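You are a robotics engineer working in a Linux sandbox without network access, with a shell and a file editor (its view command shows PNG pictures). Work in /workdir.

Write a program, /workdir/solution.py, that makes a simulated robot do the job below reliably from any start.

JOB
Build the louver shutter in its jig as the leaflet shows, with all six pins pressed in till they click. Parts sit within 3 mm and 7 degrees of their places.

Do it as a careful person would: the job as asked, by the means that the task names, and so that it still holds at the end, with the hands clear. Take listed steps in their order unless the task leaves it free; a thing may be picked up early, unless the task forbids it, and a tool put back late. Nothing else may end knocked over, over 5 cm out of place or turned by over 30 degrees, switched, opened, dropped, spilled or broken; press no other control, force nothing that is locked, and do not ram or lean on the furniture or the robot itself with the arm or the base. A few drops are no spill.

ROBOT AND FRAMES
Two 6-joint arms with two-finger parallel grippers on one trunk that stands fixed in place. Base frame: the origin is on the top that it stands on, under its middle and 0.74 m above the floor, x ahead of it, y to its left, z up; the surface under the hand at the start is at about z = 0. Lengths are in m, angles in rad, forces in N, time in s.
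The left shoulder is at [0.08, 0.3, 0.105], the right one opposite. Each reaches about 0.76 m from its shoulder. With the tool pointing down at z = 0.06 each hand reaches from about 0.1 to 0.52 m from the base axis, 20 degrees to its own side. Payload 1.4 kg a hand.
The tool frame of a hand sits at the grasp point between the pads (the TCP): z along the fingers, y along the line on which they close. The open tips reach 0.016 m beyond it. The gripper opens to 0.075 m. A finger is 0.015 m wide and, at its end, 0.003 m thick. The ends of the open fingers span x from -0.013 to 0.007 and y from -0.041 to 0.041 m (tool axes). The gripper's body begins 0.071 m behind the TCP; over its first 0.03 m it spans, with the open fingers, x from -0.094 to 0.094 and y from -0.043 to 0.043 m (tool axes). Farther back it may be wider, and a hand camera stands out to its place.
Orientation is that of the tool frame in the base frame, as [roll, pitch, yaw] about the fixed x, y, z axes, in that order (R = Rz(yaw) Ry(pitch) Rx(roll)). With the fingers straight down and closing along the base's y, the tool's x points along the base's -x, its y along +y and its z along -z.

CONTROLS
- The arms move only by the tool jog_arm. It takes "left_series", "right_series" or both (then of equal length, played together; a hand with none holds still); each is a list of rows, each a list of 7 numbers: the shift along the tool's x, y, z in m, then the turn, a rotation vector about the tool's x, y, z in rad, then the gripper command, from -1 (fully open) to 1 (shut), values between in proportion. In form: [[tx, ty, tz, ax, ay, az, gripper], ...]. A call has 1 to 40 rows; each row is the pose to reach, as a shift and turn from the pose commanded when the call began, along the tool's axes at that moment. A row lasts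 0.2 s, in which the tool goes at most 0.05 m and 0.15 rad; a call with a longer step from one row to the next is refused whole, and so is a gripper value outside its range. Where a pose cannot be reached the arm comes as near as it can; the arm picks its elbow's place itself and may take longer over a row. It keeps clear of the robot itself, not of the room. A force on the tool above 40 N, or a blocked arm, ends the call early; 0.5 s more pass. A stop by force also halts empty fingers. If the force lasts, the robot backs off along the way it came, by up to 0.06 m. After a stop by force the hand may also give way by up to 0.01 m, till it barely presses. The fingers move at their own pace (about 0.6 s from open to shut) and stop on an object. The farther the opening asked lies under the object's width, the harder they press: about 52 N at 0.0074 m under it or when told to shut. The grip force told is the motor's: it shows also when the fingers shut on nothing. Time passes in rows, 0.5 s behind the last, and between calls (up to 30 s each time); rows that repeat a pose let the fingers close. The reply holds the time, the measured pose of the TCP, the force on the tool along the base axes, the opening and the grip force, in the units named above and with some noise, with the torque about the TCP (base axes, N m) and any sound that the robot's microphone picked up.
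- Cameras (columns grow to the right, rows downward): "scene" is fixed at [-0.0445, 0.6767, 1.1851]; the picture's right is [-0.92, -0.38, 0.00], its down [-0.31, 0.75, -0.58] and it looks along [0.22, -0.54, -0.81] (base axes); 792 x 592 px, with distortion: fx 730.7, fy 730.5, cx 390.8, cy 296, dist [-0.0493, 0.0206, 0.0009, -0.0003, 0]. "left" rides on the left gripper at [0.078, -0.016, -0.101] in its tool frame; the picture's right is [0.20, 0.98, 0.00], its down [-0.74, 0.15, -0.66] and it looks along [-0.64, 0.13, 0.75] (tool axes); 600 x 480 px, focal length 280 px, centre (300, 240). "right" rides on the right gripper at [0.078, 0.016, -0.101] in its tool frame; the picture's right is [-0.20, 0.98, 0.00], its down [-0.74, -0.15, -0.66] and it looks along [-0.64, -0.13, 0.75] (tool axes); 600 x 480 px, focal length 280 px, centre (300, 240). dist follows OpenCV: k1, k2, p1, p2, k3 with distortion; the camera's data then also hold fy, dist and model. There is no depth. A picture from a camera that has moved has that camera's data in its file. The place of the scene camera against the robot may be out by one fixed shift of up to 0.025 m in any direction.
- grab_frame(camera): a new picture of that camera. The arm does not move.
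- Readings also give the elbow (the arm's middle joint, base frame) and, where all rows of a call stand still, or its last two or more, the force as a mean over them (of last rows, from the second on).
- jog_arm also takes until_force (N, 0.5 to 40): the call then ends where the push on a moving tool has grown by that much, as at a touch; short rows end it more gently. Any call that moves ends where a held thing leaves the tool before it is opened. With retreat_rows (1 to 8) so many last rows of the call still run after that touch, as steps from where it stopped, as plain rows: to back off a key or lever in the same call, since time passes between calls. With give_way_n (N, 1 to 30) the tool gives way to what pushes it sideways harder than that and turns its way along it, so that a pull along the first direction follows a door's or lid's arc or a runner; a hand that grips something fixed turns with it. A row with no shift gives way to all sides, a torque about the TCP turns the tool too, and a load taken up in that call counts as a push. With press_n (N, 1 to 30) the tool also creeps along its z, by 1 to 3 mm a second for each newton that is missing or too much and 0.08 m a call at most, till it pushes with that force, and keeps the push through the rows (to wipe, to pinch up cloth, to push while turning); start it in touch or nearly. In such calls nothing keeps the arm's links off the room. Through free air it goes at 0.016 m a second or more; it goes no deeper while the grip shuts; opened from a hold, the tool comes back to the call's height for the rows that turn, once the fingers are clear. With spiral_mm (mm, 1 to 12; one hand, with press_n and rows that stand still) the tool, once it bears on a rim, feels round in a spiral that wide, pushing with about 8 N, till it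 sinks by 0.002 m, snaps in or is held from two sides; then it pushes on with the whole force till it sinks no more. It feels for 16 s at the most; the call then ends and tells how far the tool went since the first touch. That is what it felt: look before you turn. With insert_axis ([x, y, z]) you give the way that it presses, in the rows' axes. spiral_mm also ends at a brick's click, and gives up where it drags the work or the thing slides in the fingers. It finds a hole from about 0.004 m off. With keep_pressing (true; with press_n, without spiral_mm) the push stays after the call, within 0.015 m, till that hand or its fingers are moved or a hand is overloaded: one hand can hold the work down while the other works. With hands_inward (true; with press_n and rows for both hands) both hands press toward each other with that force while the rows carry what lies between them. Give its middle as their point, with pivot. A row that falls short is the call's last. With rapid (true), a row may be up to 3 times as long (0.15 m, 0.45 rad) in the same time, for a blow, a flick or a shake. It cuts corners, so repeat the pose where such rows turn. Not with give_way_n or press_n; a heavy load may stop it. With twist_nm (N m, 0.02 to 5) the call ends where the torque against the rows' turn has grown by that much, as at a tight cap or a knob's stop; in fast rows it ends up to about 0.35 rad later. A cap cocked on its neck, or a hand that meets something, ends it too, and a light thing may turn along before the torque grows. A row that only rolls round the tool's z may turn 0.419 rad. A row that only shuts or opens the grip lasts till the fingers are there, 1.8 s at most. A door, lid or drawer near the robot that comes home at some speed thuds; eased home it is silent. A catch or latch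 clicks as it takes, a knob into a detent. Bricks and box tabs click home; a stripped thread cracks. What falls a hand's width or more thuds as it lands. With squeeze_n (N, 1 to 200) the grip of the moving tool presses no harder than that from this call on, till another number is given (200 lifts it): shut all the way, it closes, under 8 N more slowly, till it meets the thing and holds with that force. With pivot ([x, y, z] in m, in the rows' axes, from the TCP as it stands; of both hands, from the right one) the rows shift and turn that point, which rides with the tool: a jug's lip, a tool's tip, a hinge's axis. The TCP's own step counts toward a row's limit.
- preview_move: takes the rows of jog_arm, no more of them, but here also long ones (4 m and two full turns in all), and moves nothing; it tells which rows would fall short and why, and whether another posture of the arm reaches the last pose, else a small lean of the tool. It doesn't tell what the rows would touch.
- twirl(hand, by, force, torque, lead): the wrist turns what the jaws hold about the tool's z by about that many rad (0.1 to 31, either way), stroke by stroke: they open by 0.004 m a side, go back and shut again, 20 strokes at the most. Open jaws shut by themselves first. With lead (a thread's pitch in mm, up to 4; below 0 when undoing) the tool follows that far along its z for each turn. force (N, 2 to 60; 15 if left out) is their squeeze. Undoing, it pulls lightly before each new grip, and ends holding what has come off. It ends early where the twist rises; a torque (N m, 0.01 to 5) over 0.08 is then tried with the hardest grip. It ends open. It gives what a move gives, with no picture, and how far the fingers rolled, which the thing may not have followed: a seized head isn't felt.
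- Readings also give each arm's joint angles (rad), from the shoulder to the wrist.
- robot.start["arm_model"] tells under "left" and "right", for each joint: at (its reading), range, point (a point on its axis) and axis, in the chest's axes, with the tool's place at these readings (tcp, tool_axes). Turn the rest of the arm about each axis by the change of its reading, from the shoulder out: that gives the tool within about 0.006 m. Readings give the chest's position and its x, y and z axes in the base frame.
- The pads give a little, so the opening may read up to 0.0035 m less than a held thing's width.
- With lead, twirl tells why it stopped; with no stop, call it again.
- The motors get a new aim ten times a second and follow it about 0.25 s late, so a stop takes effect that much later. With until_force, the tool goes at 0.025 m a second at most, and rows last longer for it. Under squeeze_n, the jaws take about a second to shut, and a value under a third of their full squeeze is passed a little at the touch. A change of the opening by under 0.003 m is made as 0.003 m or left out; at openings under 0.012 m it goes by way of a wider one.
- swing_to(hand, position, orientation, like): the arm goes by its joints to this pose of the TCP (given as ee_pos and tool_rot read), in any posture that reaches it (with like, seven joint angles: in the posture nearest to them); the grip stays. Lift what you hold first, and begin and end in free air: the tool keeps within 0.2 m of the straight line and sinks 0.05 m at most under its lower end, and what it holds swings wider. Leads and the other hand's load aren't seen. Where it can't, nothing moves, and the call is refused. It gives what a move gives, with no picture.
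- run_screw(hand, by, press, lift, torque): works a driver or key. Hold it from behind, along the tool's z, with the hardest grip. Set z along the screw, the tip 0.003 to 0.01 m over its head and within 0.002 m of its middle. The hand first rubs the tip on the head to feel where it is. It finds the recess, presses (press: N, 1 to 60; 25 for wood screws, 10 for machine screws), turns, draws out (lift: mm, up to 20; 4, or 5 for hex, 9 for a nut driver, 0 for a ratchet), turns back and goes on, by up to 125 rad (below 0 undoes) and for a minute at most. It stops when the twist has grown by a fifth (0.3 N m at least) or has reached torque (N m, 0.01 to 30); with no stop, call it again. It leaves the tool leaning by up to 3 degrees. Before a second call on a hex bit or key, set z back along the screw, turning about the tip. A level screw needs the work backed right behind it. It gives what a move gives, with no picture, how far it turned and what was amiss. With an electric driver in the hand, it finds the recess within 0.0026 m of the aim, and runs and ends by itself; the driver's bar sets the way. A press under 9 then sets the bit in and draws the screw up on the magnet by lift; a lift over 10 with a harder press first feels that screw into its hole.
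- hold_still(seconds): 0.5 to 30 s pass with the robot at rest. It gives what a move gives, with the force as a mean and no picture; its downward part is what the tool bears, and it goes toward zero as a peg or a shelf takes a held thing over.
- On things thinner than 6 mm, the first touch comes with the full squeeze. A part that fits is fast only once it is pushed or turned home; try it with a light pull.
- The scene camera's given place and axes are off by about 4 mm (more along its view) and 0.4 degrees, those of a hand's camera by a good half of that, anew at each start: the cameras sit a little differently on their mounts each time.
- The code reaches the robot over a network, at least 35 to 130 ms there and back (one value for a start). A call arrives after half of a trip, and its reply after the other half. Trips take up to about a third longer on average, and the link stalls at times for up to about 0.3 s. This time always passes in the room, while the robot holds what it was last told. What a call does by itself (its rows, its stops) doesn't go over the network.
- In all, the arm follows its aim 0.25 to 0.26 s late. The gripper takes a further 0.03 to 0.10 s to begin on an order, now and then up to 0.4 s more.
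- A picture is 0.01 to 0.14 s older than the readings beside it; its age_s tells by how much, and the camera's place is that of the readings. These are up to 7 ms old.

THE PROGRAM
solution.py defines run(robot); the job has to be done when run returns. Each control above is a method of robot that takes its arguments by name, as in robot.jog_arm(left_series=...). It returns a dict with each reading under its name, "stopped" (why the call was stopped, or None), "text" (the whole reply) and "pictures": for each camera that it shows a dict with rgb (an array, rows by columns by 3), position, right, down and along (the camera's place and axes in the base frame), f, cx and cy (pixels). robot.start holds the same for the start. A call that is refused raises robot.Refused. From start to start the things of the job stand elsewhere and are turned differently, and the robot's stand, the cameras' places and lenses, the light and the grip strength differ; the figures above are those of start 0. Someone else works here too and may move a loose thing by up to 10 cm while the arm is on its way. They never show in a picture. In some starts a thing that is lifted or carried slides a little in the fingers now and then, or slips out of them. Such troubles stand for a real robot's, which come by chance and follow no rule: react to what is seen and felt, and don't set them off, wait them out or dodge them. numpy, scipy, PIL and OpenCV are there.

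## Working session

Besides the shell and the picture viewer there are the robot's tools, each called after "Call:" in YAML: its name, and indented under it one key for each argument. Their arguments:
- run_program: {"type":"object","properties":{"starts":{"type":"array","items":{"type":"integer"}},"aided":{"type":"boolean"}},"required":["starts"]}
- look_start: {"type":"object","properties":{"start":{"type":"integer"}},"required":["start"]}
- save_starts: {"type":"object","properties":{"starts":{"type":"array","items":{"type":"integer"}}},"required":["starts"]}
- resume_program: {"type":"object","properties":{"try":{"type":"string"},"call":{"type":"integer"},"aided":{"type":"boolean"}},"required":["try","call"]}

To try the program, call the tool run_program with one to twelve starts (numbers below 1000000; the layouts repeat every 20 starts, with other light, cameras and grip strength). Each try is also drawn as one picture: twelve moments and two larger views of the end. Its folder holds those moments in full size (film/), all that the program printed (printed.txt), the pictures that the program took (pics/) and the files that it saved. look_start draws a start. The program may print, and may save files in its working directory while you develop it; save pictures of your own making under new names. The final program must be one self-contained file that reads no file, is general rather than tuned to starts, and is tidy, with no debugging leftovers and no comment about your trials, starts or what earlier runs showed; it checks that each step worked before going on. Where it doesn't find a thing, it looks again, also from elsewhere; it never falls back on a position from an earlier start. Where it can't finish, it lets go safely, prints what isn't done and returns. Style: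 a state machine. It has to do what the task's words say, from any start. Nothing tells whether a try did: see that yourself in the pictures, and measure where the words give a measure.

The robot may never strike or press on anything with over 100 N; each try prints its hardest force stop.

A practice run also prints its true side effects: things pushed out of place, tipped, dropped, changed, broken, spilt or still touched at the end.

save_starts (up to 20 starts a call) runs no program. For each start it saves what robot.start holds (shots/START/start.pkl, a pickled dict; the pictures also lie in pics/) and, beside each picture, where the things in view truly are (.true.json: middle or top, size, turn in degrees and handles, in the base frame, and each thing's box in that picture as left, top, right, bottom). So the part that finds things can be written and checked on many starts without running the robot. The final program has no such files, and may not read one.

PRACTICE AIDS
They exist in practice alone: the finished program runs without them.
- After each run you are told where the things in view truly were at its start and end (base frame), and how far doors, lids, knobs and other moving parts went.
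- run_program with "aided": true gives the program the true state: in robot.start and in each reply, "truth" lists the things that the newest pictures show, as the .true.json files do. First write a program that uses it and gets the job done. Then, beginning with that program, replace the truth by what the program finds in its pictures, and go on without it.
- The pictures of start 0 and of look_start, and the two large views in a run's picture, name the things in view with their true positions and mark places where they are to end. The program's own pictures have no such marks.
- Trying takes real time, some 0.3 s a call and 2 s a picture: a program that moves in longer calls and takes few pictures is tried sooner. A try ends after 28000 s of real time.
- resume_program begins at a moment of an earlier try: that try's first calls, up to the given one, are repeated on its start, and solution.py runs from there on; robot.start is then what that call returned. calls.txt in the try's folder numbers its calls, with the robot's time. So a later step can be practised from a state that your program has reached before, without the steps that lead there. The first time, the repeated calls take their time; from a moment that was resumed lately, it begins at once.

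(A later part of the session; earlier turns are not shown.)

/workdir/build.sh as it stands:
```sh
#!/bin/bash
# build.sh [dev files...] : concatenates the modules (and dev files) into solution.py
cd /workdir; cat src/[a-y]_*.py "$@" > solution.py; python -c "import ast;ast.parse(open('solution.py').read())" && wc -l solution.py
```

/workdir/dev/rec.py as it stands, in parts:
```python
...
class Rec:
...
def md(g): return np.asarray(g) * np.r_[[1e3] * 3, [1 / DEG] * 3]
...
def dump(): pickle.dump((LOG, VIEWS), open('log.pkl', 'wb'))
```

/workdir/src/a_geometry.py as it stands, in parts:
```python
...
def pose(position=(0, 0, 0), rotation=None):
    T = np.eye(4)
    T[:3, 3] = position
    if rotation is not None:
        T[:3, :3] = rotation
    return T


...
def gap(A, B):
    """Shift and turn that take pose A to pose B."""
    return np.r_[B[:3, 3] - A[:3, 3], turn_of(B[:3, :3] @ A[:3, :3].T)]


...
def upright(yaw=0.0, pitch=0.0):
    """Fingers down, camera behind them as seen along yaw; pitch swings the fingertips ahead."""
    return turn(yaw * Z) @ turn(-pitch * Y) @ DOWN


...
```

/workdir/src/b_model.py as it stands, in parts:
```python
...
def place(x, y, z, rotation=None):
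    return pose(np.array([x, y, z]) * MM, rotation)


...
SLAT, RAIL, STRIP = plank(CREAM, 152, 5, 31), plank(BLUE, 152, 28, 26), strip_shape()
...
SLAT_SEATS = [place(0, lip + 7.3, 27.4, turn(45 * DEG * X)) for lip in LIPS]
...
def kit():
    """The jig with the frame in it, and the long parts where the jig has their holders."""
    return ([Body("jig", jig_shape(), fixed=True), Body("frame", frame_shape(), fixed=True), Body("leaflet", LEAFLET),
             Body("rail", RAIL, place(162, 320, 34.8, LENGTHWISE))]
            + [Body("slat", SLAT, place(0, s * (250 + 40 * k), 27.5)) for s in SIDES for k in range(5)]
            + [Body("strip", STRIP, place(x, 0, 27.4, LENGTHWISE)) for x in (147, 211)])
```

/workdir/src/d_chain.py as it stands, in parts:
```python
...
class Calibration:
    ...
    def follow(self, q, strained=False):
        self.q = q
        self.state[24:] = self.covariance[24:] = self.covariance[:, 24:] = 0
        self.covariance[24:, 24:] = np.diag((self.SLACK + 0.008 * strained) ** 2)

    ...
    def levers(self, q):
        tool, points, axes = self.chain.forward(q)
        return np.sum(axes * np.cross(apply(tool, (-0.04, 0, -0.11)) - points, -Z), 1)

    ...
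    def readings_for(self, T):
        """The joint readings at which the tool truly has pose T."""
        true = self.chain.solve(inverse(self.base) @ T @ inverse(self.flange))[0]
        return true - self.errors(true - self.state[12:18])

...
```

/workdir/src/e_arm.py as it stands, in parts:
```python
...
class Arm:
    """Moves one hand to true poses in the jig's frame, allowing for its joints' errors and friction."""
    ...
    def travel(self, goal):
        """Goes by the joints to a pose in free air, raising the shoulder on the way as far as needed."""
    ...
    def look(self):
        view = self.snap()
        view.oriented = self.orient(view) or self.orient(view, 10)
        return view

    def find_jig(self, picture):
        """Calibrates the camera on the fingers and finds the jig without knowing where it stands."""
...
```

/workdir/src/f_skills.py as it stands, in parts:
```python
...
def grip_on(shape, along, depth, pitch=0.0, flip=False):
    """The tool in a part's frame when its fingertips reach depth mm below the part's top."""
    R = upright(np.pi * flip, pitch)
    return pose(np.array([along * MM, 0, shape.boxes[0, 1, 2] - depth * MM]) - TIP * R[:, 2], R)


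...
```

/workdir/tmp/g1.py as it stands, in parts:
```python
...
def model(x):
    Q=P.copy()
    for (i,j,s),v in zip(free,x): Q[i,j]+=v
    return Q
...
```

```bash
cd /workdir; cat src/e_arm.py src/f_skills.py dev/rec.py dev/t_slat.py dev/t_rail.py
```

```text
# ---------------------------------------------------------------- the arms

class Trouble(Exception):
    """A step did not work out; the state machine decides what to try next."""


def read_pose(reply, side):
    return pose(reply[side + "_ee_pos"], Rotation.from_euler("xyz", reply[side + "_tool_rot"]).as_matrix())


def camera_pose(picture):
    axes = np.c_[picture["right"], picture["down"], picture["along"]]
    return pose(picture["position"], Rotation.from_matrix(axes).as_matrix())


class Arm:
    """Moves one hand to true poses in the jig's frame, allowing for its joints' errors and friction."""

    STICTION = np.array([4, 7, 7, 14, 13, 11]) * 1e-3       # how far a command may lead a joint that stands still
    SIGNS = np.array(list(product(SIDES, repeat=6)))

    def __init__(self, robot, side, scene):
        start = robot.start
        self.robot, self.side, self.scene = robot, side, scene
        self.chain = Chain(start["arm_model"][side], pose(start["chest position"], np.transpose(start["chest axes"])))
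        self.aim = read_pose(start, side)                   # the pose last commanded
        self.model = Calibration(self.chain, np.eye(4), self.chain.solve(self.aim)[0])
        self.mount = inverse(self.aim) @ camera_pose(start["pictures"][side])
        self.bias = np.zeros(6)
        self.asked = self.opening = start[side + "_opening"]
        self.reply = start
        self.held, self.in_hand = None, np.eye(4)

    @property
    def tool(self):
        return self.model.tool()

    @property
    def others(self):
        return [body for body in self.scene if body is not self.held]

    def reaches(self, T, margin=0.02):
        return self.model.margin(T) > margin

    def take_reading(self, reply, strained=False):
        self.reply, self.opening = reply, reply[self.side + "_opening"]
        self.model.follow(self.chain.solve(read_pose(reply, self.side))[0], strained)
        self.carry()

    def carry(self):
        if self.held is not None:
            self.held.pose = self.tool @ self.in_hand

    def hold(self, body):
        self.held, self.in_hand = body, inverse(self.tool) @ body.pose

    def jog(self, aims, strained=False, **options):
        """Sends commanded poses as rows, with more rows in between where a step is too long."""
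        grip = float(np.clip(1 - 2 * self.asked / FULL_OPENING, -1, 1))
        steps = []
        for before, aim in zip([self.aim] + aims, aims):
            size = gap(before, aim)
            count = int(max(np.linalg.norm(size[:3]) / 0.045, np.linalg.norm(size[3:]) / 0.14)) + 1
            steps += [between(before, aim, (k + 1) / count) for k in range(count)]
        for first in range(0, len(steps), 40):
            moves = [inverse(self.aim) @ aim for aim in steps[first:first + 40]]
            rows = [[*map(float, move[:3, 3]), *map(float, turn_of(move[:3, :3])), grip] for move in moves]
            reply = self.robot.jog_arm(**{self.side + "_series": rows}, **options)
            self.aim = steps[first + len(rows) - 1]
            self.take_reading(reply, strained)
            if reply["stopped"]:
                self.aim = self.chain.forward(self.model.q + self.bias)[0]
                return False
        return True

    def follow(self, path, tremor=(), **options):
        """Takes the joints along a path. A tremor, which hardly moves the tool, frees them from their friction."""
        path = np.array(path) + self.bias
        if len(tremor):
            tool, points, axes = self.chain.forward(path[-1])
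            patterns = self.SIGNS * self.STICTION
            quietest = np.linalg.norm(patterns @ np.cross(axes, tool[:3, 3] - points), axis=1).argmin()
            path += np.outer(tremor * (-1) ** np.arange(len(path)), patterns[quietest])
        return self.jog([self.chain.forward(q)[0] for q in path], **options)

    def line(self, goals, step):
        path, before = [], self.tool
        for goal in goals:
            size = gap(before, goal)
            count = int(max(np.linalg.norm(size[:3]), 0.1 * np.linalg.norm(size[3:])) / step) + 1
            poses = [between(before, goal, (k + 1) / count) for k in range(count)]
            if not np.all(self.reaches(np.array(poses), -0.02)):
                raise Trouble("a straight move is out of reach")
            path += [self.model.readings_for(T) for T in poses]
            before = goal
        return path

    def slide(self, *goals, step=0.01, **options):
        """Moves briskly in straight lines through the goals."""
        return self.follow(self.line(goals, step), **options)

    def creep(self, *goals, step=0.002, tremor=2.0, **options):
        """Moves slowly and exactly through the goals, with a tremor that dies away at the last."""
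        path = self.line(goals, step)
        return self.follow(path + path[-1:] * 11, np.r_[np.full(len(path), tremor), np.linspace(tremor, 0, 12)[1:]], **options)

    def settle(self, goal, tolerance=0.7 * MM, step=0.004):
        """Creeps to a pose in free air until the readings say that it is reached."""
        for _ in range(3):
            if not self.creep(goal, step=step, tremor=2.4):
                raise Trouble("the arm was stopped")
            miss = gap(self.tool, goal)
            size = np.linalg.norm(miss[:3]) + 0.04 * np.linalg.norm(miss[3:])
            self.bias += np.clip((0.15 if size < 1.5 * MM else 0.7) * (self.model.readings_for(goal) - self.model.q), -0.02, 0.02)
            if size < tolerance:
                return

    def outer_points(self):
        points = hand_points(round(max(self.opening, self.asked) / MM))
        if self.held is not None:
            points = np.concatenate([points, apply(self.in_hand, self.held.shape.edges[::3, 0])])
        return points

    def travel(self, goal):
        """Goes by the joints to a pose in free air, raising the shoulder on the way as far as needed."""
        if not self.reaches(goal, 0):
            raise Trouble("a pose is out of reach")
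        start, end = self.model.q, self.model.readings_for(goal)
        size = gap(self.tool, goal)
        count = int(max(np.linalg.norm(size[:3]) / 0.025, np.abs(end - start).max() / 0.1)) + 3
        share = (1 - np.cos(np.linspace(0, np.pi, count + 1))) / 2
        points = self.outer_points()
        for lift in np.arange(0, 0.6, 0.04):
            path = start + np.outer(share, end - start)
            path[:, 1] -= lift * np.minimum(1.6 * np.sin(np.linspace(0, np.pi, count + 1)), 1)
            poses = [self.model.tool_at(q) for q in path]
            room = clearance(np.array([apply(T, points) for T in poses]), self.others).min(1)
            away = [np.linalg.norm([T[:3, 3] - other[:3, 3] for T in poses], axis=1) for other in (poses[0], poses[-1])]
            if np.all(room > np.minimum(np.minimum(room[0] + 0.2 * away[0], room[-1] + 0.2 * away[1]), 0.025) - 0.002):
                if not self.follow(path[1:]):
                    raise Trouble("the arm was stopped on its way")
                return
        raise Trouble("no free way")

    def open_to(self, opening, **options):
        self.asked = opening
        self.jog([self.aim] * 3, **options)

    def view_of(self, picture):
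        view = View(picture, self.mount)
        view.hidden = hand_mask(view, self.opening)
        view.camera = self.tool @ self.mount
        return view

    def snap(self):
        return self.view_of(self.robot.grab_frame(camera=self.side)["pictures"][self.side])

    def orient(self, view, widen=1.0):
        """Corrects the arm's calibration by the jig as the view shows it; tells whether it did."""
        landmarks = [body for body in self.others if body.fixed]
        loose = [body for body in self.others if not body.fixed]
        doubt = widen * (2 * self.model.doubt(view.eye) + spread(0.5, 0.15))
        match = locate_camera(view, landmarks, loose, [] if self.held is None else [self.held], doubt)
        good = match.count >= 30 and match.share > 0.55
        if good:
            self.model.learn(self.mount, view.camera, match.information)
            self.carry()
        view.camera = self.tool @ self.mount
        return good

    def look(self):
        view = self.snap()
        view.oriented = self.orient(view) or self.orient(view, 10)
        return view

    def find_jig(self, picture):
        """Calibrates the camera on the fingers and finds the jig without knowing where it stands."""
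        mount, match = locate_mount(picture, self.mount, self.opening)
        if match.share < 0.75:
            return False
        self.mount = mount
        view = self.view_of(picture)
        camera = view.camera = self.chain.forward(self.model.q)[0] @ mount
        shown = [body for body in self.scene if len(body.shape.edges)]
        tried = []
        for guess in jig_guesses(view, shown):
            view.camera = inverse(guess) @ camera
            match = locate_camera(view, shown, [], [], spread(12, 2.5))
            tried.append((match.count * match.share, match, view.camera, guess))
        _, match, camera, guess = max(tried, key=lambda t: t[0])
        if match.count < 200 or match.share < 0.7:
            return False
        self.model = Calibration(self.chain, inverse(guess), self.model.q)
        self.model.learn(mount, camera, match.information)
        return True


# ---------------------------------------------------------------- handling the long parts

def grip_on(shape, along, depth, pitch=0.0, flip=False):
    """The tool in a part's frame when its fingertips reach depth mm below the part's top."""
    R = upright(np.pi * flip, pitch)
    return pose(np.array([along * MM, 0, shape.boxes[0, 1, 2] - depth * MM]) - TIP * R[:, 2], R)


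def backed(T, distance):
    return shifted(T, -distance * T[:3, 2])


def refine(arm, view, body, covariance, pivot=None, least=0.6):
    """Moves a body to where the view shows it; tells whether it was found."""
    match = locate_body(view, body, [other for other in arm.scene if other is not body], covariance, pivot)
    found = match.count >= 15 and match.share >= least
    if found:
        body.pose = match.motion @ body.pose
        if body is arm.held:
            arm.hold(body)
    return found


def check_held(arm, view, loose=1.0):
    """Measures how the held part lies in the fingers."""
    tool = arm.tool
    covariance = spread((2 * loose, 0.4, 2 * loose), (0.5, 2 * loose, 0.5), tool[:3, :3])
    return refine(arm, view, arm.held, covariance, tool[:3, 3])


# ---- development recorder
import pickle, time
LOG = []
class Rec:
    def __init__(self, robot):
        self.r, self.start, self.n = robot, robot.start, 0
    def __getattr__(self, name):
        if name == 'Refused': return self.r.Refused
        def call(**kw):
            self.n += 1
            out = getattr(self.r, name)(**kw)
            if name != 'grab_frame':
                LOG.append(('call', self.n, name, kw, {k: v for k, v in out.items() if k != 'pictures'}))
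                if out.get('stopped'): print('  stopped', self.n, out['stopped'])
            else:
                LOG.append(('pic', self.n, kw['camera'], out.get('truth')))
            return out
        return call
np.set_printoptions(precision=2, suppress=True, linewidth=200)
def md(g): return np.asarray(g) * np.r_[[1e3] * 3, [1 / DEG] * 3]
VIEWS = []
def keep(arm, view, tag):
    VIEWS.append(dict(tag=tag, n=arm.robot.n, h=arm.side, rgb=view.rgb.astype(np.uint8), camera=view.camera.copy(), hidden=view.hidden, tool=arm.tool, scene=[(b.kind, b.pose.copy(), b.fixed) for b in arm.scene]))
def truth(arm, kind, near):
    T = [e for e in LOG if e[0] == 'pic'][-1][3] or []
    T = [t for t in T if kind in t['name']]
    return T
def force(a): return np.array(a.reply[a.side + '_wrist_force'])
def dump(): pickle.dump((LOG, VIEWS), open('log.pkl', 'wb'))

def do_rail(a, scene):
    rail = scene[3]
    G = max((grip_on(RAIL, -15 * (-1) ** f, 13, 0, f) for f in (0, 1)), key=lambda G: a.model.margin(backed(rail.pose @ G, 0.03)))
    flip = G[0, 0] > 0
    a.asked = 0.05
    a.travel(backed(rail.pose @ G, 0.03)); v = a.look(); refine(a, v, rail, spread((2, 2, 0.3), (0.2, 0.2, 1.5)))
    a.creep(rail.pose @ G, step=0.004); a.open_to(0); a.hold(rail)
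    a.slide(shifted(a.tool, 0.04 * Z)); check_held(a, a.look())
    seat = RAIL_SEAT @ pose(rotation=turn(np.pi * flip * Z))
    def goal(dz): return shifted(seat, dz * MM * Z) @ inverse(a.in_hand)
    a.travel(goal(45)); check_held(a, a.look(), 0.5); a.settle(goal(30)); a.look()
    a.creep(goal(29), goal(-2), step=0.0015, strained=True)
    a.open_to(0.045); a.held = None; a.slide(shifted(a.tool, 0.05 * Z)); v = a.look()
    print('rail', refine(a, v, rail, spread(2, 1)), md(gap(seat, rail.pose)))
    a.travel(pose([-0.04, 0.42, 0.14], upright(0.5)))

def run(robot):
    robot = Rec(robot); scene = kit(); arms = {h: Arm(robot, h, scene) for h in ('left', 'right')}
    try:
        for h, a in arms.items(): a.find_jig(robot.start['pictures'][h])
        do_rail(arms['left'], scene)
        a = arms['right']
        for slat, seat in zip(scene[4:9], [SLAT_SEATS[k] for k in (0, 1, 4, 8, 9)]):
            G = grip_on(SLAT, -15, 6.5 if seat is SLAT_SEATS[9] else 9); a.asked = 0.022
            a.travel(backed(slat.pose @ G, 0.026)); v = a.look(); old = slat.pose
            print('found', refine(a, v, slat, spread((2, 0.7, 0.3), (2, 0.2, 0.5))), md(gap(old, slat.pose))); keep(a, v, 'hover')
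            a.creep(slat.pose @ G, step=0.004); a.open_to(0); print(' grip', a.opening, md(gap(a.tool, slat.pose @ G))); a.hold(slat)
            a.slide(shifted(a.tool, 0.04 * Z)); v = a.look(); old = a.in_hand; print(' held', check_held(a, v), md(gap(old, a.in_hand))); keep(a, v, 'held')
            def goal(d): return seat @ place(0, 0, d) @ inverse(a.in_hand)
            a.travel(goal(65)); v = a.look(); old = a.in_hand; print(' held', check_held(a, v, 0.5), md(gap(old, a.in_hand))); keep(a, v, 'held2')
            a.settle(goal(42)); v = a.look(); old = a.in_hand; print(' held', check_held(a, v, 0.3), md(gap(old, a.in_hand)), 'off', md(gap(np.eye(4), inverse(seat) @ slat.pose))); keep(a, v, 'mouth')
            d = next(d for d in range(2, 30) if clearance(apply(goal(d), hand_points(5)), a.others).min() > 0.0005)
            a.creep(goal(40), goal(d), step=0.0015, strained=True); r = md(gap(np.eye(4), inverse(seat) @ slat.pose)); v = a.look(); old = a.in_hand
            print(' in', d, r, 'F', force(a), 'seen', md(gap(np.eye(4), inverse(seat) @ slat.pose)), check_held(a, v, 0.5), md(gap(old, a.in_hand))); keep(a, v, 'in')
            a.asked = 0.012; a.held = None; T = shifted(a.tool, seat[:3, 1] * 0.003); a.creep(T, backed(T, 0.015), step=0.0015); a.asked = 0.03; a.slide(shifted(a.tool, 0.03 * Z)); v = a.look()
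            slat.pose = seat @ place(0, 0, d / 2)
            print(' end', refine(a, v, slat, spread((1, 0.5, 8), (2, 2, 0.5), seat[:3, :3])), md(gap(np.eye(4), inverse(seat) @ slat.pose))); keep(a, v, 'end')
    finally:
        dump()

def run(robot):
    robot = Rec(robot); scene = kit(); arms = {h: Arm(robot, h, scene) for h in ('left', 'right')}
    try:
        for h, a in arms.items(): a.find_jig(robot.start['pictures'][h])
        a = arms['left']; rail = scene[3]
        G = max((grip_on(RAIL, -15 * (-1) ** f, 13, 0, f) for f in (0, 1)), key=lambda G: a.model.margin(backed(rail.pose @ G, 0.03)))
        flip = G[0, 0] > 0
        a.asked = 0.05
        a.travel(backed(rail.pose @ G, 0.05)); a.look()
        a.settle(backed(rail.pose @ G, 0.022)); v = a.look(); keep(a, v, 'hover')
        print('found', refine(a, v, rail, spread((2, 2, 0.3), (0.2, 0.2, 1.5))), md(gap(np.eye(4), rail.pose)))
        a.creep(rail.pose @ G, step=0.004); print('at', md(gap(a.tool, rail.pose @ G)))
        a.open_to(0); print(a.opening, a.reply['left_grasp_force']); a.hold(rail)
        a.slide(shifted(a.tool, 0.04 * Z)); v = a.look(); old = a.in_hand; print('held', check_held(a, v), md(gap(old, a.in_hand))); keep(a, v, 'held')
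        seat = place(0, 0, 27.6, turn(np.pi * flip * Z))
        def goal(dz): return shifted(seat, dz * MM * Z) @ inverse(a.in_hand)
        a.travel(goal(55)); v = a.look(); old = a.in_hand; print('held', check_held(a, v, 0.5), md(gap(old, a.in_hand))); keep(a, v, 'held2')
        for k in range(2):
            a.settle(goal(29)); v = a.look(); old = a.in_hand; print('held', check_held(a, v, 0.2), md(gap(old, a.in_hand)), 'off', md(gap(seat, rail.pose))); keep(a, v, 'over')
        for dz in (24, 21, 18, 10, 2, -2):
            a.creep(goal(dz), step=0.001, strained=True); r = md(gap(seat, rail.pose)); v = a.look(); old = a.in_hand
            print(dz, 'read', r, 'F', force(a), 'seen', md(gap(seat, rail.pose)), check_held(a, v, 0.4), md(gap(old, a.in_hand))); keep(a, v, 'down')
            if r[2] > dz + 6: break
        a.open_to(0.045); a.held = None; a.slide(shifted(a.tool, 0.05 * Z)); v = a.look()
        print('end', refine(a, v, rail, spread(2, 1)), md(gap(seat, rail.pose)), truth(a, 'rail', None)); keep(a, v, 'end')
    finally:
        dump()
```

```bash
cd /workdir; cat tmp/dev.py tmp/v.py tmp/fake.py tmp/h1.py; ls runs/010_start6; cat runs/010_start6/printed.txt | head -80
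```

```text
import sys,glob,pickle,time
sys.path[:0]=['/workdir/src','/workdir/tmp']
for f in sorted(glob.glob('/workdir/src/[a-y]_*.py')): exec(compile(open(f).read(),f,'exec'))
np.set_printoptions(precision=3,suppress=True,linewidth=200)
def draw(view,lines,sc=2):
    im=cv2.resize(view.rgb[:,:,::-1].astype(np.uint8),None,fx=sc,fy=sc,interpolation=cv2.INTER_CUBIC)
    e=cv2.resize(cv2.morphologyEx(view.hidden.astype(np.uint8),cv2.MORPH_GRADIENT,np.ones((2,2))),None,fx=sc,fy=sc); im[e>0]=(0,200,200)
    for m in lines:
        if m.line is None: continue
        for p,w in zip(m.line.pixels,m.weight):
            cv2.circle(im,tuple(int(v) for v in ((p+.5)*sc-.5)*8),8,(0,255,0) if w>0.15 else (0,0,255),-1,cv2.LINE_AA,3)
    return im[::-1,::-1].copy()
def tile(ims,cols,out):
    ims=list(ims)
    while len(ims)%cols: ims.append(np.zeros_like(ims[0]))
    cv2.imwrite(out,np.vstack([np.hstack(ims[i:i+cols]) for i in range(0,len(ims),cols)]))
SHAPES=dict(jig=jig_shape(),frame=frame_shape(),leaflet=LEAFLET,rail=RAIL,slat=SLAT,strip=STRIP)
def load(run):
    d=sorted(glob.glob(f'/workdir/runs/{run}*/log.pkl'))[-1]; return pickle.load(open(d,'rb'))
def mkview(e):
    v=View(dict(rgb=e['rgb'],f=279.8,cx=300.,cy=240.),e['camera'].copy(),e['hidden'])
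    return v,[Body(k,SHAPES.get(k,globals().get('PIN')),p,f) for k,p,f in e['scene']]
def overlay(e,sc=1.5,kinds=None):
    v,S=mkview(e); B=[b for b in S if b.shape is not None and len(b.shape.edges) and (kinds is None or b.kind in kinds)]
    line=outline_of(v,B,[b for b in S if b.shape is not None]); st,off=edge_peaks(v,line,1)
    im=draw(v,[Match(line=line,weight=st.max(1))],sc); cv2.putText(im,'%s %s'%(e['tag'],e['n']),(5,18),0,0.6,(0,255,255),2); return im
def md(g): return np.asarray(g) * np.r_[[1e3] * 3, [1 / DEG] * 3]
from dev import *
# v.py run cols scale idx... [k=kinds] [c=x0,y0,x1,y1]
LOG,V=load(sys.argv[1]); a=[x for x in sys.argv[4:] if '=' not in x]; o=dict(x.split('=') for x in sys.argv[4:] if '=' in x); sc=float(sys.argv[3])
if not a: print([(i,e['tag'],e['n']) for i,e in enumerate(V)]); sys.exit()
ims=[overlay(V[int(i)],sc,o['k'].split(',') if 'k' in o else None) if o.get('k')!='none' else draw(mkview(V[int(i)])[0],[],sc) for i in a]
if 'c' in o:
    x0,y0,x1,y1=(int(int(x)*sc) for x in o['c'].split(',')); ims=[im[y0:y1,x0:x1].copy() for im in ims]
    for im,i in zip(ims,a): cv2.putText(im,'%s %s'%(V[int(i)]['tag'],V[int(i)]['n']),(5,18),0,0.6,(0,255,255),2)
tile(ims,int(sys.argv[2]),'a.png')
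# kinematic stand-in for the robot, to catch programming errors before a real try
import sys,pickle,numpy as np
ns={}; exec(compile(open('/workdir/solution.py').read(),'solution.py','exec'),ns); globals().update({k:v for k,v in ns.items() if not k.startswith('__')})
class Fake:
    class Refused(Exception): pass
    def __init__(s,n):
        s.start=pickle.load(open(f'/workdir/shots/{n}/start.pkl','rb')); s.r=dict(s.start)
    def jog_arm(s,**kw):
        for h in ('left','right'):
            if h+'_series' in kw:
                row=kw[h+'_series'][-1]; T=read_pose(s.r,h)@pose(row[:3],turn(row[3:6]))
                s.r=dict(s.r); s.r[h+'_ee_pos']=T[:3,3]; s.r[h+'_tool_rot']=Rotation.from_matrix(T[:3,:3]).as_euler('xyz'); s.r[h+'_opening']=0.0375*(1-row[6])
        return s.r
    def grab_frame(s,camera):
        p=dict(s.start['pictures'][camera]); p['rgb']=p['rgb']*0+100; return {'pictures':{camera:p}}
ns['run'](Fake(int(sys.argv[1])))
from dev import *
np.set_printoptions(precision=1,suppress=True,linewidth=220)
LOG,V=load(sys.argv[1]); s=int(glob.glob(f'../runs/{sys.argv[1]}*')[-1].split('start')[1]); st=pickle.load(open(f'../shots/{s%20}/start.pkl','rb'))
h=sys.argv[2]; c=Chain(st['arm_model'][h],pose(st['chest position'])); aim=read_pose(st,h)
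for e in LOG:
    if e[0]!='call' or h+'_series' not in e[3]: continue
    rows=e[3][h+'_series']; aim=aim@pose(rows[-1][:3],turn(rows[-1][3:6])); T=read_pose(e[4],h)
    if e[4]['stopped']: aim=T
    f=lambda v:' '.join('%6.1f'%x for x in np.clip(v*1e3,-999,999))
    if int(sys.argv[3])<=e[1]<=int(sys.argv[4]): print(e[1],'%2d'%len(rows),'err',f(gap(aim,T)),'| lag',f(c.solve(aim)[0]-c.solve(T)[0]),'| F',e[4][h+'_wrist_force'],e[4][h+'_opening'],'S' if e[4]['stopped'] else '')
calls.txt
film
film.png
log.pkl
pics
printed.txt
solution.py
rail True [ 0.14  0.29 -1.88 -0.21 -0.26 -0.2 ]
found True [-1.25 -0.06  0.02 -0.54 -0.02  0.04]
 grip 0.0039 [-0.28 -0.15  0.15  0.12 -0.13 -0.05]
 held True [-1.78  0.21  0.72 -0.09 -0.57  0.16]
 held True [-0.26  0.39  0.31 -0.09 -0.24  0.15]
 held True [ 0.1   0.15  0.08  0.04  0.07 -0.14] off [-0.72 -1.15 42.28 -0.14  0.06 -0.01]
  stopped 28 stopped in row 29 (right hand): the force on the tool passed its limit at 40 N (the readings are from after the stop); the commanded pose is now the measured one
 in 2 [-3.75  6.61 26.48  0.88  3.64 -0.61] F [4.5 1.9 4.2] seen [-1.81  5.49 27.91  0.93  3.35 -0.66] True [ 0.58  0.14  0.27 -0.03 -0.12  0.21]
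 end False [0. 0. 1. 0. 0. 0.]
found True [ 0.13 -0.32 -0.    0.61  0.   -0.05]
 grip 0.0037 [ 1.02  2.04 -4.62  0.32 -0.25  0.13]
 held True [-0.5  -0.71 -2.26  0.21  0.45 -0.45]
 held True [-0.04  0.21  0.21 -0.06 -0.34  0.37]
 held True [-0.13 -0.03 -0.04 -0.   -0.08  0.03] off [-0.49 -1.96 41.83 -0.32 -0.03 -0.09]
 in 2 [-2.46  3.36 14.3   0.48  1.96 -1.02] F [  4.8 -22.5  20.7] seen [ 1.74  4.42 19.35  1.02  1.71 -1.27] False [0. 0. 0. 0. 0. 0.]
 end True [-0.7  -0.11  7.43  3.05  3.58  0.94]
found True [ 0.18 -0.33 -0.   -0.7   0.   -0.08]
 grip 0.0037 [-2.86  0.75 -4.38  0.33  0.55  0.32]
 held True [-0.18 -0.31 -0.54  0.   -1.22  0.03]
 held True [ 0.11 -0.23 -0.19  0.03  0.06  0.11]
 held True [ 0.19  0.53  0.22 -0.11  0.05  0.25] off [ 0.77  1.87 42.02  0.3   0.04 -0.29]
 in 2 [-3.01  2.82 13.25  0.56  1.73 -1.02] F [  7.  -17.8  19.7] seen [ 0.45  3.38 16.46  1.09  1.55 -1.29] True [ 0.94 -0.26 -0.09  0.18  0.68 -0.8 ]
 end True [ 0.08 -0.04  7.78  2.37  3.73  0.75]
found True [ 0.11  0.07 -0.02  0.12  0.01 -0.04]
 grip 0.0037 [-2.86  0.72 -3.8   0.2   0.7   0.14]
 held True [ 0.16 -0.25 -0.27 -0.01 -0.82 -0.09]
 held True [-0.    0.43  0.45 -0.07 -0.02  0.29]
 held True [ 0.14  0.15  0.06 -0.04  0.04 -0.08] off [ 2.03  1.86 42.42  0.17 -0.29  0.25]
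 in 2 [-2.59  3.48 10.62  1.25  1.17 -1.14] F [  3.2 -24.4  20.7] seen [-0.49  3.27 13.48  1.61  0.79 -1.44] False [0. 0. 0. 0. 0. 0.]
 end True [0.37 0.05 4.76 2.91 4.98 1.04]
found True [ 0.    0.11 -0.02  0.04  0.01 -0.04]
 grip 0.0039 [-2.78  0.7  -0.7   0.02  0.53  0.67]
 held True [-1.31 -0.17  0.04  0.01 -0.84  0.15]
 held False [0. 0. 0. 0. 0. 0.]
 held False [0. 0. 0. 0. 0. 0.] off [ 0.43 -0.   42.76  0.01 -0.01 -0.09]
 in 21 [-1.18  2.85 22.27  0.83  0.17 -0.51] F [0.6 0.2 2.2] seen [-0.44  2.93 22.34  0.87  0.15 -0.62] False [0. 0. 0. 0. 0. 0.]
 end True [0.   0.09 9.35 2.4  2.83 0.75]
```

View /workdir/start0/pics/000_scene.png

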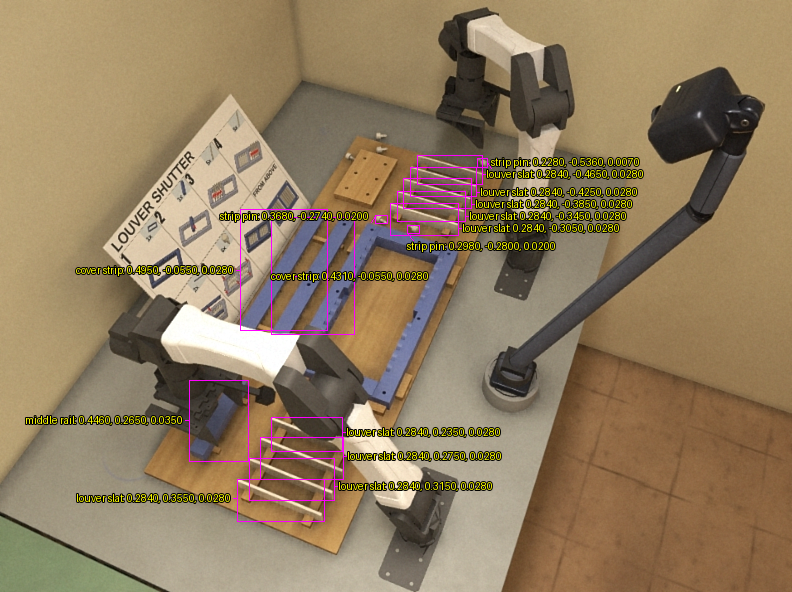

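```bash
cd /workdir/tmp; export OMP_NUM_THREADS=1; python v.py 010 2 1; python h1.py 010 right 15 60; python v.py 010 2 1.5 3 4 9 10 k=none
```

```text
[(0, 'hover', 17), (1, 'held', 21), (2, 'held2', 23), (3, 'mouth', 27), (4, 'in', 29), (5, 'end', 32), (6, 'hover', 34), (7, 'held', 38), (8, 'held2', 40), (9, 'mouth', 44), (10, 'in', 46), (11, 'end', 49), (12, 'hover', 51), (13, 'held', 55), (14, 'held2', 57), (15, 'mouth', 61), (16, 'in', 63), (17, 'end', 66), (18, 'hover', 68), (19, 'held', 72), (20, 'held2', 74), (21, 'mouth', 78), (22, 'in', 80), (23, 'end', 83), (24, 'hover', 85), (25, 'held', 89), (26, 'held2', 91), (27, 'mouth', 95), (28, 'in', 97), (29, 'end', 100)]
16 11 err   -2.4   -1.1   -0.7   -1.4   18.6   10.4 | lag    2.7   -7.0    2.1  -11.6    8.9   12.9 | F [3.1, 1.2, 0.3] 0.0217 
18 18 err   -0.1   -0.1   -0.3   -2.1    2.2    0.8 | lag   -0.3   -2.4    1.2   -1.7   -0.6    0.5 | F [-2.4, -0.8, -0.5] 0.0217 
19  3 err    0.3    0.2   -0.2   -2.1    2.2    0.8 | lag   -0.4   -4.1    3.5   -2.3   -0.6    0.4 | F [-0.8, 0.6, 0.8] 0.0039 
20  5 err    2.6    0.0   -4.4    0.1   -5.0   -1.0 | lag    3.4   -6.9   -9.6   20.8   -2.4    2.4 | F [0.2, -0.4, -2.9] 0.0039 
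22 15 err   -2.0   -3.1    0.4  -17.0   -9.6    1.9 | lag   -4.0   10.4   -1.0  -22.3  -14.6   10.8 | F [-3.0, -3.8, 0.0] 0.0039 
24 18 err    0.2   -0.5   -1.6   -3.7   -2.3   -0.4 | lag   -0.2   -1.3   -2.0    0.5   -3.3    2.4 | F [-0.9, -2.1, -0.4] 0.0039 
25 12 err   -1.2   -0.5   -3.0   -5.4    4.0    2.4 | lag   -1.2   -3.9   -2.9   -0.2    1.1    0.7 | F [1.4, 0.8, 0.2] 0.0039 
26 12 err   -1.2   -1.9   -2.5   -5.4    5.1   -0.7 | lag    0.3    1.8  -10.1    1.4    0.7   -1.2 | F [-2.2, -2.0, -0.7] 0.0039 
28 39 err    0.0    0.0    0.0    0.0    0.0    0.0 | lag    0.0    0.0    0.0    0.0    0.0    0.0 | F [4.5, 1.9, 4.2] 0.0039 S
30 24 err   -1.3   -2.2   -2.9  -15.7    2.6   -4.5 | lag   -1.9    2.1   -5.2  -11.1   -9.2   -0.6 | F [-0.9, -0.5, -1.2] 0.0118 
31  4 err    1.5    0.7   -2.8   -3.9    0.9    0.1 | lag    1.5  -10.1    7.2   -2.0   -0.1    2.4 | F [-0.3, 1.0, -1.8] 0.0298 
33 18 err    0.4    1.2    6.2    0.6   -7.1   -8.0 | lag   -4.0    7.8   18.4  -19.6   -2.8  -11.9 | F [-0.6, 0.5, 2.5] 0.0219 
35 20 err   -2.3   -3.8    3.0  -18.8    5.8   -7.5 | lag    1.3    5.7    5.8  -24.4  -15.2   -5.7 | F [-0.5, 0.2, -1.2] 0.0219 
36  3 err   -1.9   -1.3    3.4   -2.6    6.1   -2.9 | lag    2.0    6.4    6.7  -19.7   -0.0   -0.9 | F [-1.7, -0.3, 0.3] 0.0037 
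37  4 err    0.3    0.4    1.0    1.3   -5.1   -2.6 | lag   -1.1    3.8    1.1    0.4   -0.9   -3.6 | F [0.6, 0.3, -1.7] 0.0037 
39 16 err   -0.6   -6.2   -3.4  -34.1   -7.9   -4.2 | lag   -0.5    8.4   -1.9  -35.4  -23.1   15.1 | F [-1.4, -2.7, 0.1] 0.0037 
41 18 err    0.0   -2.1   -0.6  -12.8   -0.3   -1.4 | lag    0.5    2.0    3.5  -17.7   -6.3    4.7 | F [0.0, 0.3, 1.7] 0.0037 
42 12 err   -0.7   -2.0   -0.8  -13.8   -2.6   -1.3 | lag   -1.5    3.6    1.3  -16.8   -9.2    5.2 | F [-1.4, -2.6, -1.2] 0.0037 
43 12 err    0.0   -2.6   -1.8  -14.6    1.1   -2.3 | lag    1.2    1.5    0.7  -16.6   -6.2    4.6 | F [2.5, 2.4, -0.2] 0.0037 
45 39 err   -1.3   -9.1    9.9   -5.7   35.3   11.9 | lag   17.6   26.0    2.5  -54.4   39.4    4.2 | F [4.8, -22.5, 20.7] 0.0037 
47 24 err    1.6   -1.6   -0.3  -13.0   -5.7   -8.0 | lag    0.7    2.8    4.3  -15.8  -13.9    3.1 | F [0.1, -1.1, 0.1] 0.0117 
48  4 err    1.5   -0.3   -4.2   -6.9   -2.3   -2.0 | lag    1.3   -7.3   -1.2    2.6   -4.8    3.8 | F [-0.9, 0.7, -1.2] 0.0297 
50 19 err    2.1    1.7    4.9   -3.7   -7.7  -11.4 | lag   -6.4    0.6   20.1  -14.5   -6.6  -17.4 | F [-0.7, 0.0, 0.9] 0.0217 
52 19 err   -0.9   -2.0    4.4  -14.2    2.0   -3.2 | lag   -1.5    5.1   12.9  -24.0  -13.2   -4.2 | F [-1.7, -0.6, -0.9] 0.0217 
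53  3 err   -0.8   -1.9    4.4  -11.2    3.1   -3.1 | lag    0.3    4.5   13.5  -24.0  -10.0   -2.4 | F [-3.6, 0.3, -0.2] 0.0037 
54  5 err    0.7   -0.0    1.9   -6.3   -6.0    6.7 | lag   -5.0    2.2    6.1   -4.2   -7.6    2.1 | F [0.9, 0.3, -1.9] 0.0037 
56 15 err    0.4   -4.6   -0.2  -29.3   -9.0   -4.4 | lag    0.2    8.2    9.8  -40.2  -23.8   15.1 | F [-0.9, 0.1, 1.7] 0.0037 
58 18 err   -1.5   -3.0   -1.2  -18.9    0.2    0.4 | lag   -1.3    4.9    2.0  -25.0  -10.4    8.2 | F [-0.2, 0.8, 1.0] 0.0037 
59 12 err   -0.7   -2.1   -0.4  -16.7    0.6   -1.9 | lag   -1.2    3.3    5.7  -24.1  -10.3    5.0 | F [-3.7, -2.5, -1.2] 0.0037 
60 12 err    0.7   -2.3   -0.2  -13.7    1.6   -3.1 | lag    2.6    1.5    6.9  -22.3   -6.6    5.4 | F [-0.2, 0.7, 1.4] 0.0037 
```

View /workdir/tmp/a.png

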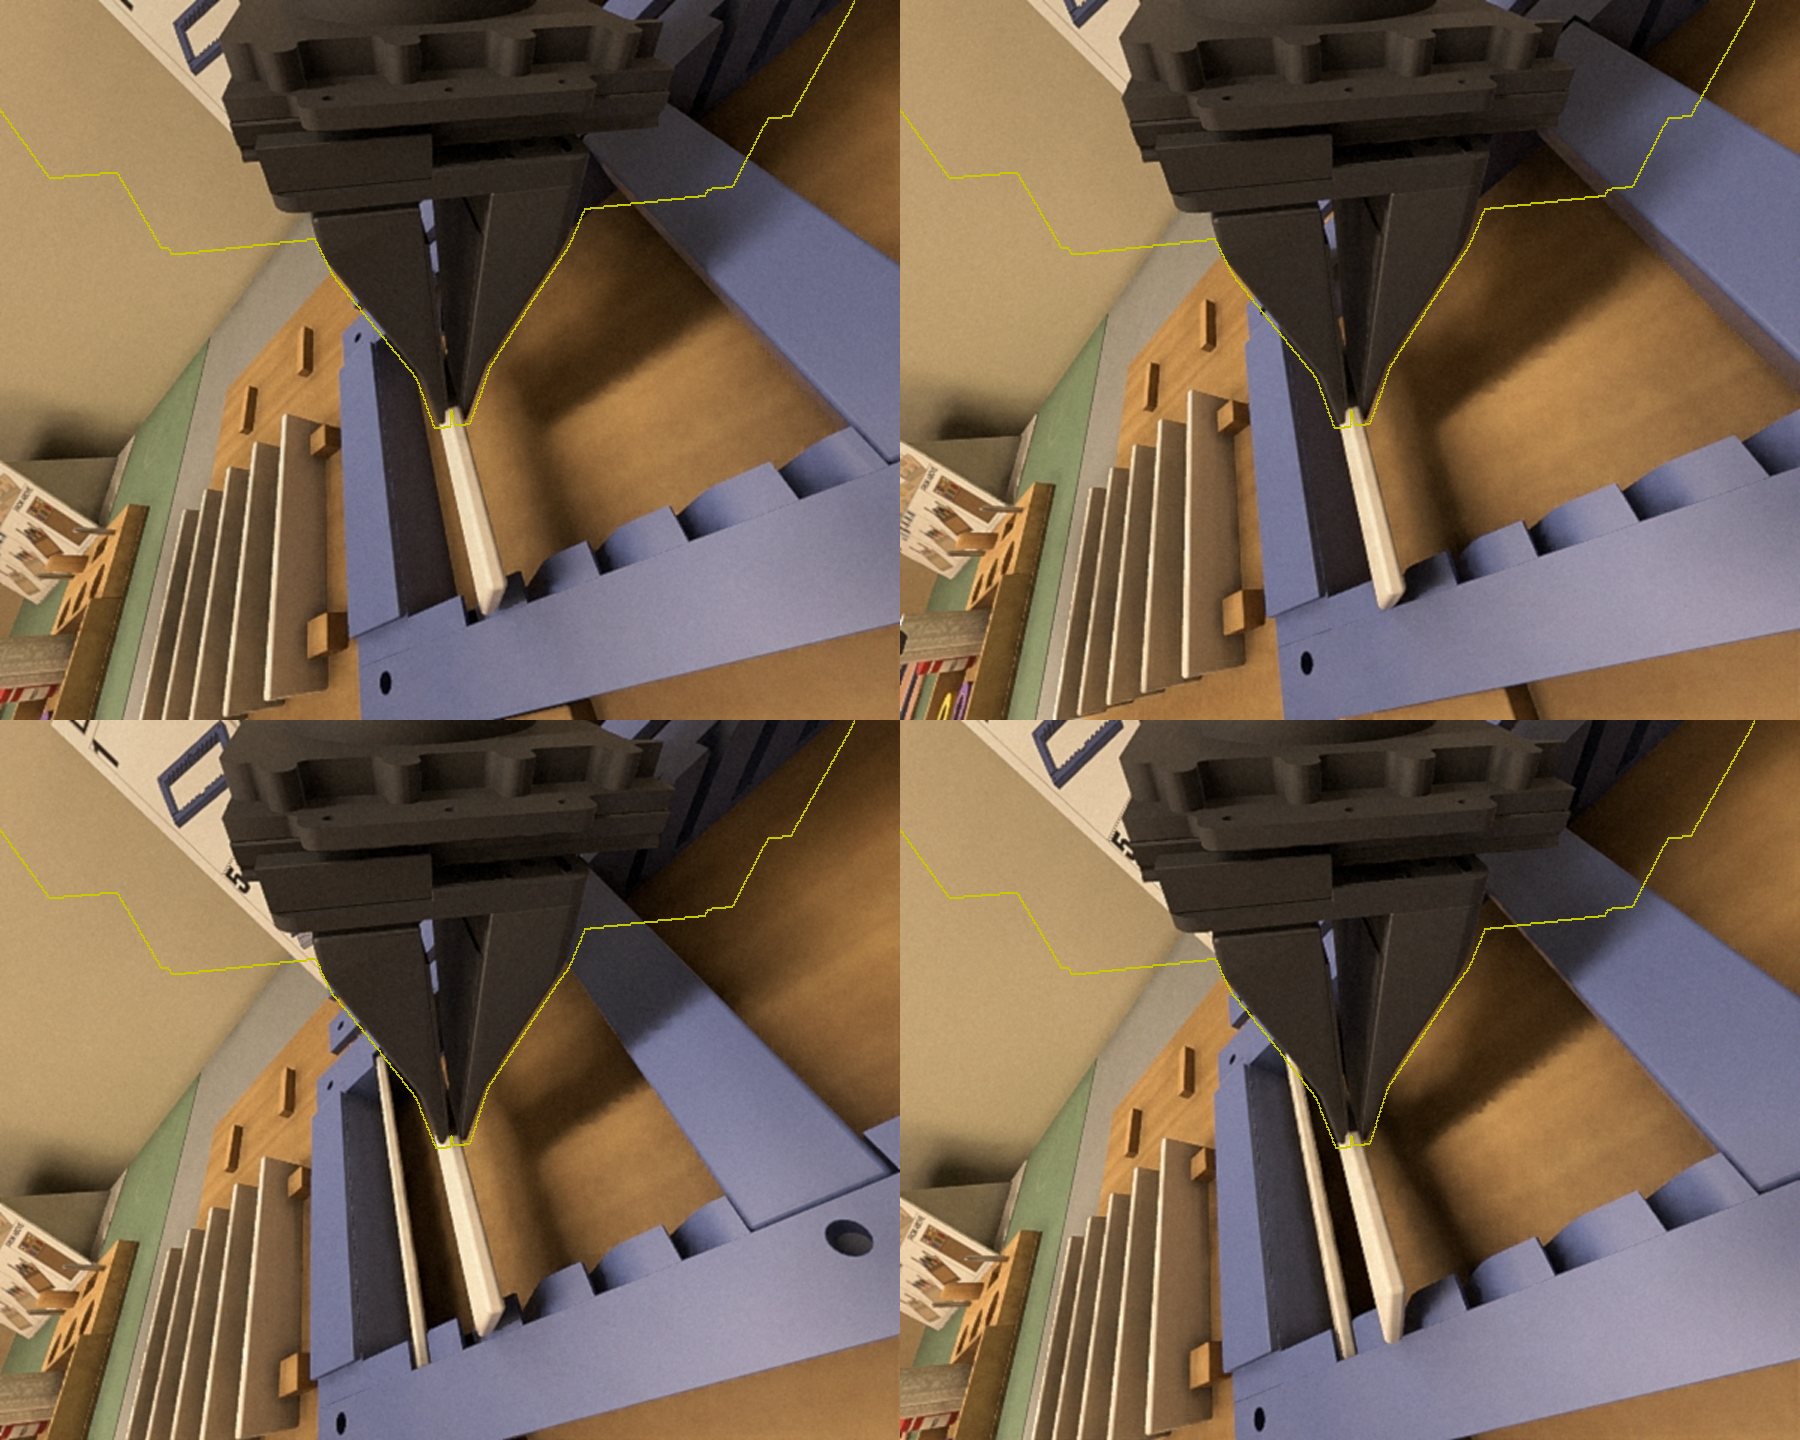

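```bash
cd /workdir; cat > dev/t_settle.py <<'EOF'

def run(robot):
    robot = Rec(robot); scene = kit(); arms = {h: Arm(robot, h, scene) for h in ('left', 'right')}
    rnd = np.random.default_rng(1)
    try:
        for h, a in arms.items(): a.find_jig(robot.start['pictures'][h])
        arms['left'].travel(pose([-0.04, 0.42, 0.14], upright(0.5)))
        a = arms['right']; a.asked = 0.02
        S0 = a.STICTION.copy()
        for k in (0, 4, 9):
            T = SLAT_SEATS[k] @ place(0, 0, 60) @ grip_on(SLAT, -15, 9)
            a.travel(T); a.look()
            print('slot', k, 'q', a.model.readings_for(T), 'levers', a.model.levers(a.model.q))
            # plain lags
            L = []
            for t in range(4):
                d = rnd.choice([-1, 1], 6) * 0.04 * np.array([1, .5, .5, 1, 1, 1]); q = a.model.readings_for(T)
                a.follow([q + d]); a.follow([q + d * s for s in (0.66, 0.33, 0)]); L.append((q - a.model.q) * -np.sign(d) * 1e3)
            print(' plain', np.mean(L, 0), np.std(L, 0))
            for name, S, amp, n in (('2.4/12', S0, 2.4, 12), ('3.5/12', S0, 3.5, 12), ('3.5/24', S0, 3.5, 24), ('big23', S0 * np.array([1, 1.6, 2, 1.3, 1, 1]), 2.4, 16)):
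                a.STICTION = S; E = []; L = []
                for t in range(5):
                    d = rnd.choice([-1, 1], 6) * 0.03 * np.array([1, .5, .5, 1, 1, 1]); q = a.model.readings_for(T)
                    a.follow([q + d]); a.follow([q + d * s for s in (0.66, 0.33)] + [q] * n, np.r_[amp, amp, np.linspace(amp, 0, n)])
                    E.append(md(gap(T, a.tool))); L.append((q - a.model.q) * 1e3)
                print(' ', name, 'mean', np.mean(E, 0)[:3], 'std', np.std(E, 0), 'lag', np.mean(L, 0).round(1), np.std(L, 0).round(1))
            a.STICTION = S0
    finally:
        dump()
EOF
./build.sh dev/rec.py dev/t_settle.py; cd tmp; OMP_NUM_THREADS=1 python fake.py 6 | head -3
```

```text
982 solution.py
slot 0 q [0.95 0.55 1.55 0.32 1.19 1.08] levers [ 0.    0.46  0.32  0.08  0.02 -0.  ]
 plain [-0.01  0.02  0.    0.    0.    0.  ] [0.01 0.03 0.02 0.01 0.01 0.01]
  2.4/12 mean [-0.    0.02 -0.02] std [0. 0. 0. 0. 0. 0.] lag [-0. -0.  0.  0. -0. -0.] [0. 0. 0. 0. 0. 0.]
```

Call:
run_program:
  starts: [6]

```text
start 6: the program ran to its end; ended at 371 s after 151 calls; force stops 0; side effects: none; picture: runs/011_start6/film.png
truly, at the start (base frame, m): louver slat middle [0.284, 0.345, 0.028], turned -90.0 degrees; louver slat middle [0.284, 0.385, 0.028], turned -90.0 degrees; louver slat middle [0.284, 0.425, 0.028], turned -90.0 degrees; louver slat middle [0.284, 0.465, 0.028], turned -90.0 degrees; louver slat middle [0.284, 0.505, 0.028], turned -90.0 degrees; louver slat middle [0.284, -0.155, 0.028], turned -90.0 degrees; louver slat middle [0.284, -0.195, 0.028], turned -90.0 degrees; louver slat middle [0.284, -0.235, 0.028], turned -90.0 degrees; louver slat middle [0.284, -0.275, 0.028], turned -90.0 degrees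; louver slat middle [0.284, -0.315, 0.028], turned -90.0 degrees; middle rail middle [0.446, 0.415, 0.035], turned 0.0 degrees; cover strip middle [0.431, 0.095, 0.028], turned -90.0 degrees; cover strip middle [0.495, 0.095, 0.028], turned -90.0 degrees; strip pin middle [0.421, -0.395, 0.007], turned 153.0 degrees; strip pin middle [0.511, -0.316, 0.019], turned 173.0 degrees; strip pin middle [0.358, -0.349, 0.019], turned 154.0 degrees
truly, at the end (base frame, m): louver slat middle [0.284, 0.345, 0.028], turned -90.0 degrees; louver slat middle [0.284, 0.385, 0.028], turned -90.0 degrees; louver slat middle [0.284, 0.425, 0.028], turned -90.0 degrees; louver slat middle [0.284, 0.465, 0.028], turned -90.0 degrees; louver slat middle [0.284, 0.505, 0.028], turned -90.0 degrees; louver slat middle [0.284, -0.155, 0.028], turned -90.0 degrees; louver slat middle [0.284, -0.195, 0.028], turned -90.0 degrees; louver slat middle [0.284, -0.235, 0.028], turned -90.0 degrees; louver slat middle [0.284, -0.275, 0.028], turned -90.0 degrees; louver slat middle [0.284, -0.315, 0.028], turned -90.0 degrees; middle rail middle [0.446, 0.415, 0.035], turned 0.0 degrees; cover strip middle [0.431, 0.095, 0.028], turned -90.0 degrees; cover strip middle [0.495, 0.095, 0.028], turned -90.0 degrees; strip pin middle [0.511, -0.316, 0.019], turned 173.0 degrees; strip pin middle [0.315, -0.344, 0.02], turned 62.0 degrees; strip pin middle [0.255, -0.339, 0.019], turned 152.0 degrees
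slot 0 q [0.98 0.48 1.62 0.29 1.16 1.12] levers [ 0.    0.46  0.32  0.08  0.02 -0.  ]
 plain [ 1.54  7.03  8.06 11.39 15.01 11.95] [1.66 5.15 4.27 3.48 1.99 2.25]
  2.4/12 mean [ 0.07  0.08 -0.05] std [0.29 0.96 1.08 0.25 0.14 0.14] lag [ 0.3 -0.1 -1.   2.2  1.  -0.8] [0.6 1.8 4.5 3.7 2.  2.3]
  3.5/12 mean [-0.25 -0.47 -1.66] std [0.83 0.96 0.99 0.18 0.19 0.06] lag [-0.2 -1.7 -1.9 -0.5 -1.1  0. ] [0.6 2.1 5.7 3.5 0.7 1.3]
  3.5/24 mean [-0.13 -0.65 -1.51] std [0.48 0.81 1.   0.17 0.11 0.02] lag [ 0.1 -0.8 -2.9  0.1 -1.2  0.1] [0.9 1.2 2.9 1.6 1.  1.1]
  big23 mean [ 0.14 -0.22 -0.87] std [1.05 0.74 1.22 0.17 0.19 0.13] lag [ 0.2 -1.6  0.6 -1.5 -0.8  1.8] [1.  1.3 4.6 1.5 2.5 2.2]
slot 4 q [0.82 0.22 1.98 0.26 1.07 0.97] levers [ 0.    0.37  0.31  0.07  0.02 -0.  ]
 plain [-0.74  5.32  1.43 14.19 13.44 11.16] [1.99 3.42 5.53 6.44 3.73 2.54]
  2.4/12 mean [-0.18 -0.68 -1.61] std [0.31 0.68 0.69 0.11 0.04 0.1 ] lag [-0.3 -0.6 -3.4  1.2 -3.   2.1] [1.5 0.5 1.3 1.3 1.2 2.4]
  3.5/12 mean [-0.73 -0.89 -1.51] std [0.32 0.44 0.58 0.1  0.05 0.09] lag [ 0.1 -0.6 -3.4 -0.9  0.1  1.9] [1.4 2.3 2.8 2.9 0.8 1.8]
  3.5/24 mean [-0.13 -0.47 -1.09] std [0.77 0.59 1.09 0.15 0.13 0.08] lag [ 0.  -0.8 -1.8  0.4 -1.2  2.4] [0.9 1.  3.5 0.8 1.1 1.4]
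  big23 mean [-0.03 -0.56 -1.14] std [0.48 0.21 0.45 0.1  0.15 0.1 ] lag [ 0.7 -1.1 -2.1  0.7 -0.1  1.6] [1.2 1.6 1.8 1.5 3.2 2. ]
slot 9 q [ 0.35 -0.07  2.26  0.59  0.85  0.46] levers [ 0.    0.26  0.27  0.04  0.04 -0.  ]
 plain [ 2.05  6.12  0.75 11.03 16.26 12.68] [4.14 1.43 3.7  3.16 1.82 4.53]
  2.4/12 mean [ 0.56 -0.54 -1.51] std [0.61 0.31 0.38 0.06 0.18 0.09] lag [ 0.7 -2.5 -1.6  3.2 -4.6  0.5] [1.1 1.1 1.6 1.5 0.8 1.6]
  3.5/12 mean [ 0.24 -0.34 -1.33] std [0.77 0.3  0.27 0.11 0.11 0.13] lag [ 1.1 -4.2 -0.9  1.8 -0.2  3.3] [1.7 2.7 2.5 1.8 1.5 1.4]
  3.5/24 mean [ 0.02 -0.73 -1.39] std [0.67 0.26 0.41 0.1  0.12 0.05] lag [ 2.4 -2.4 -3.1  2.2  0.   2.5] [1.3 1.2 2.  2.9 1.4 1.6]
  big23 mean [-0.07 -0.75 -1.43] std [0.54 0.53 0.18 0.16 0.17 0.14] lag [ 1.6 -0.9 -3.8  2.9 -1.6  2.7] [2.6 2.  1.6 2.2 3.5 1. ]
```

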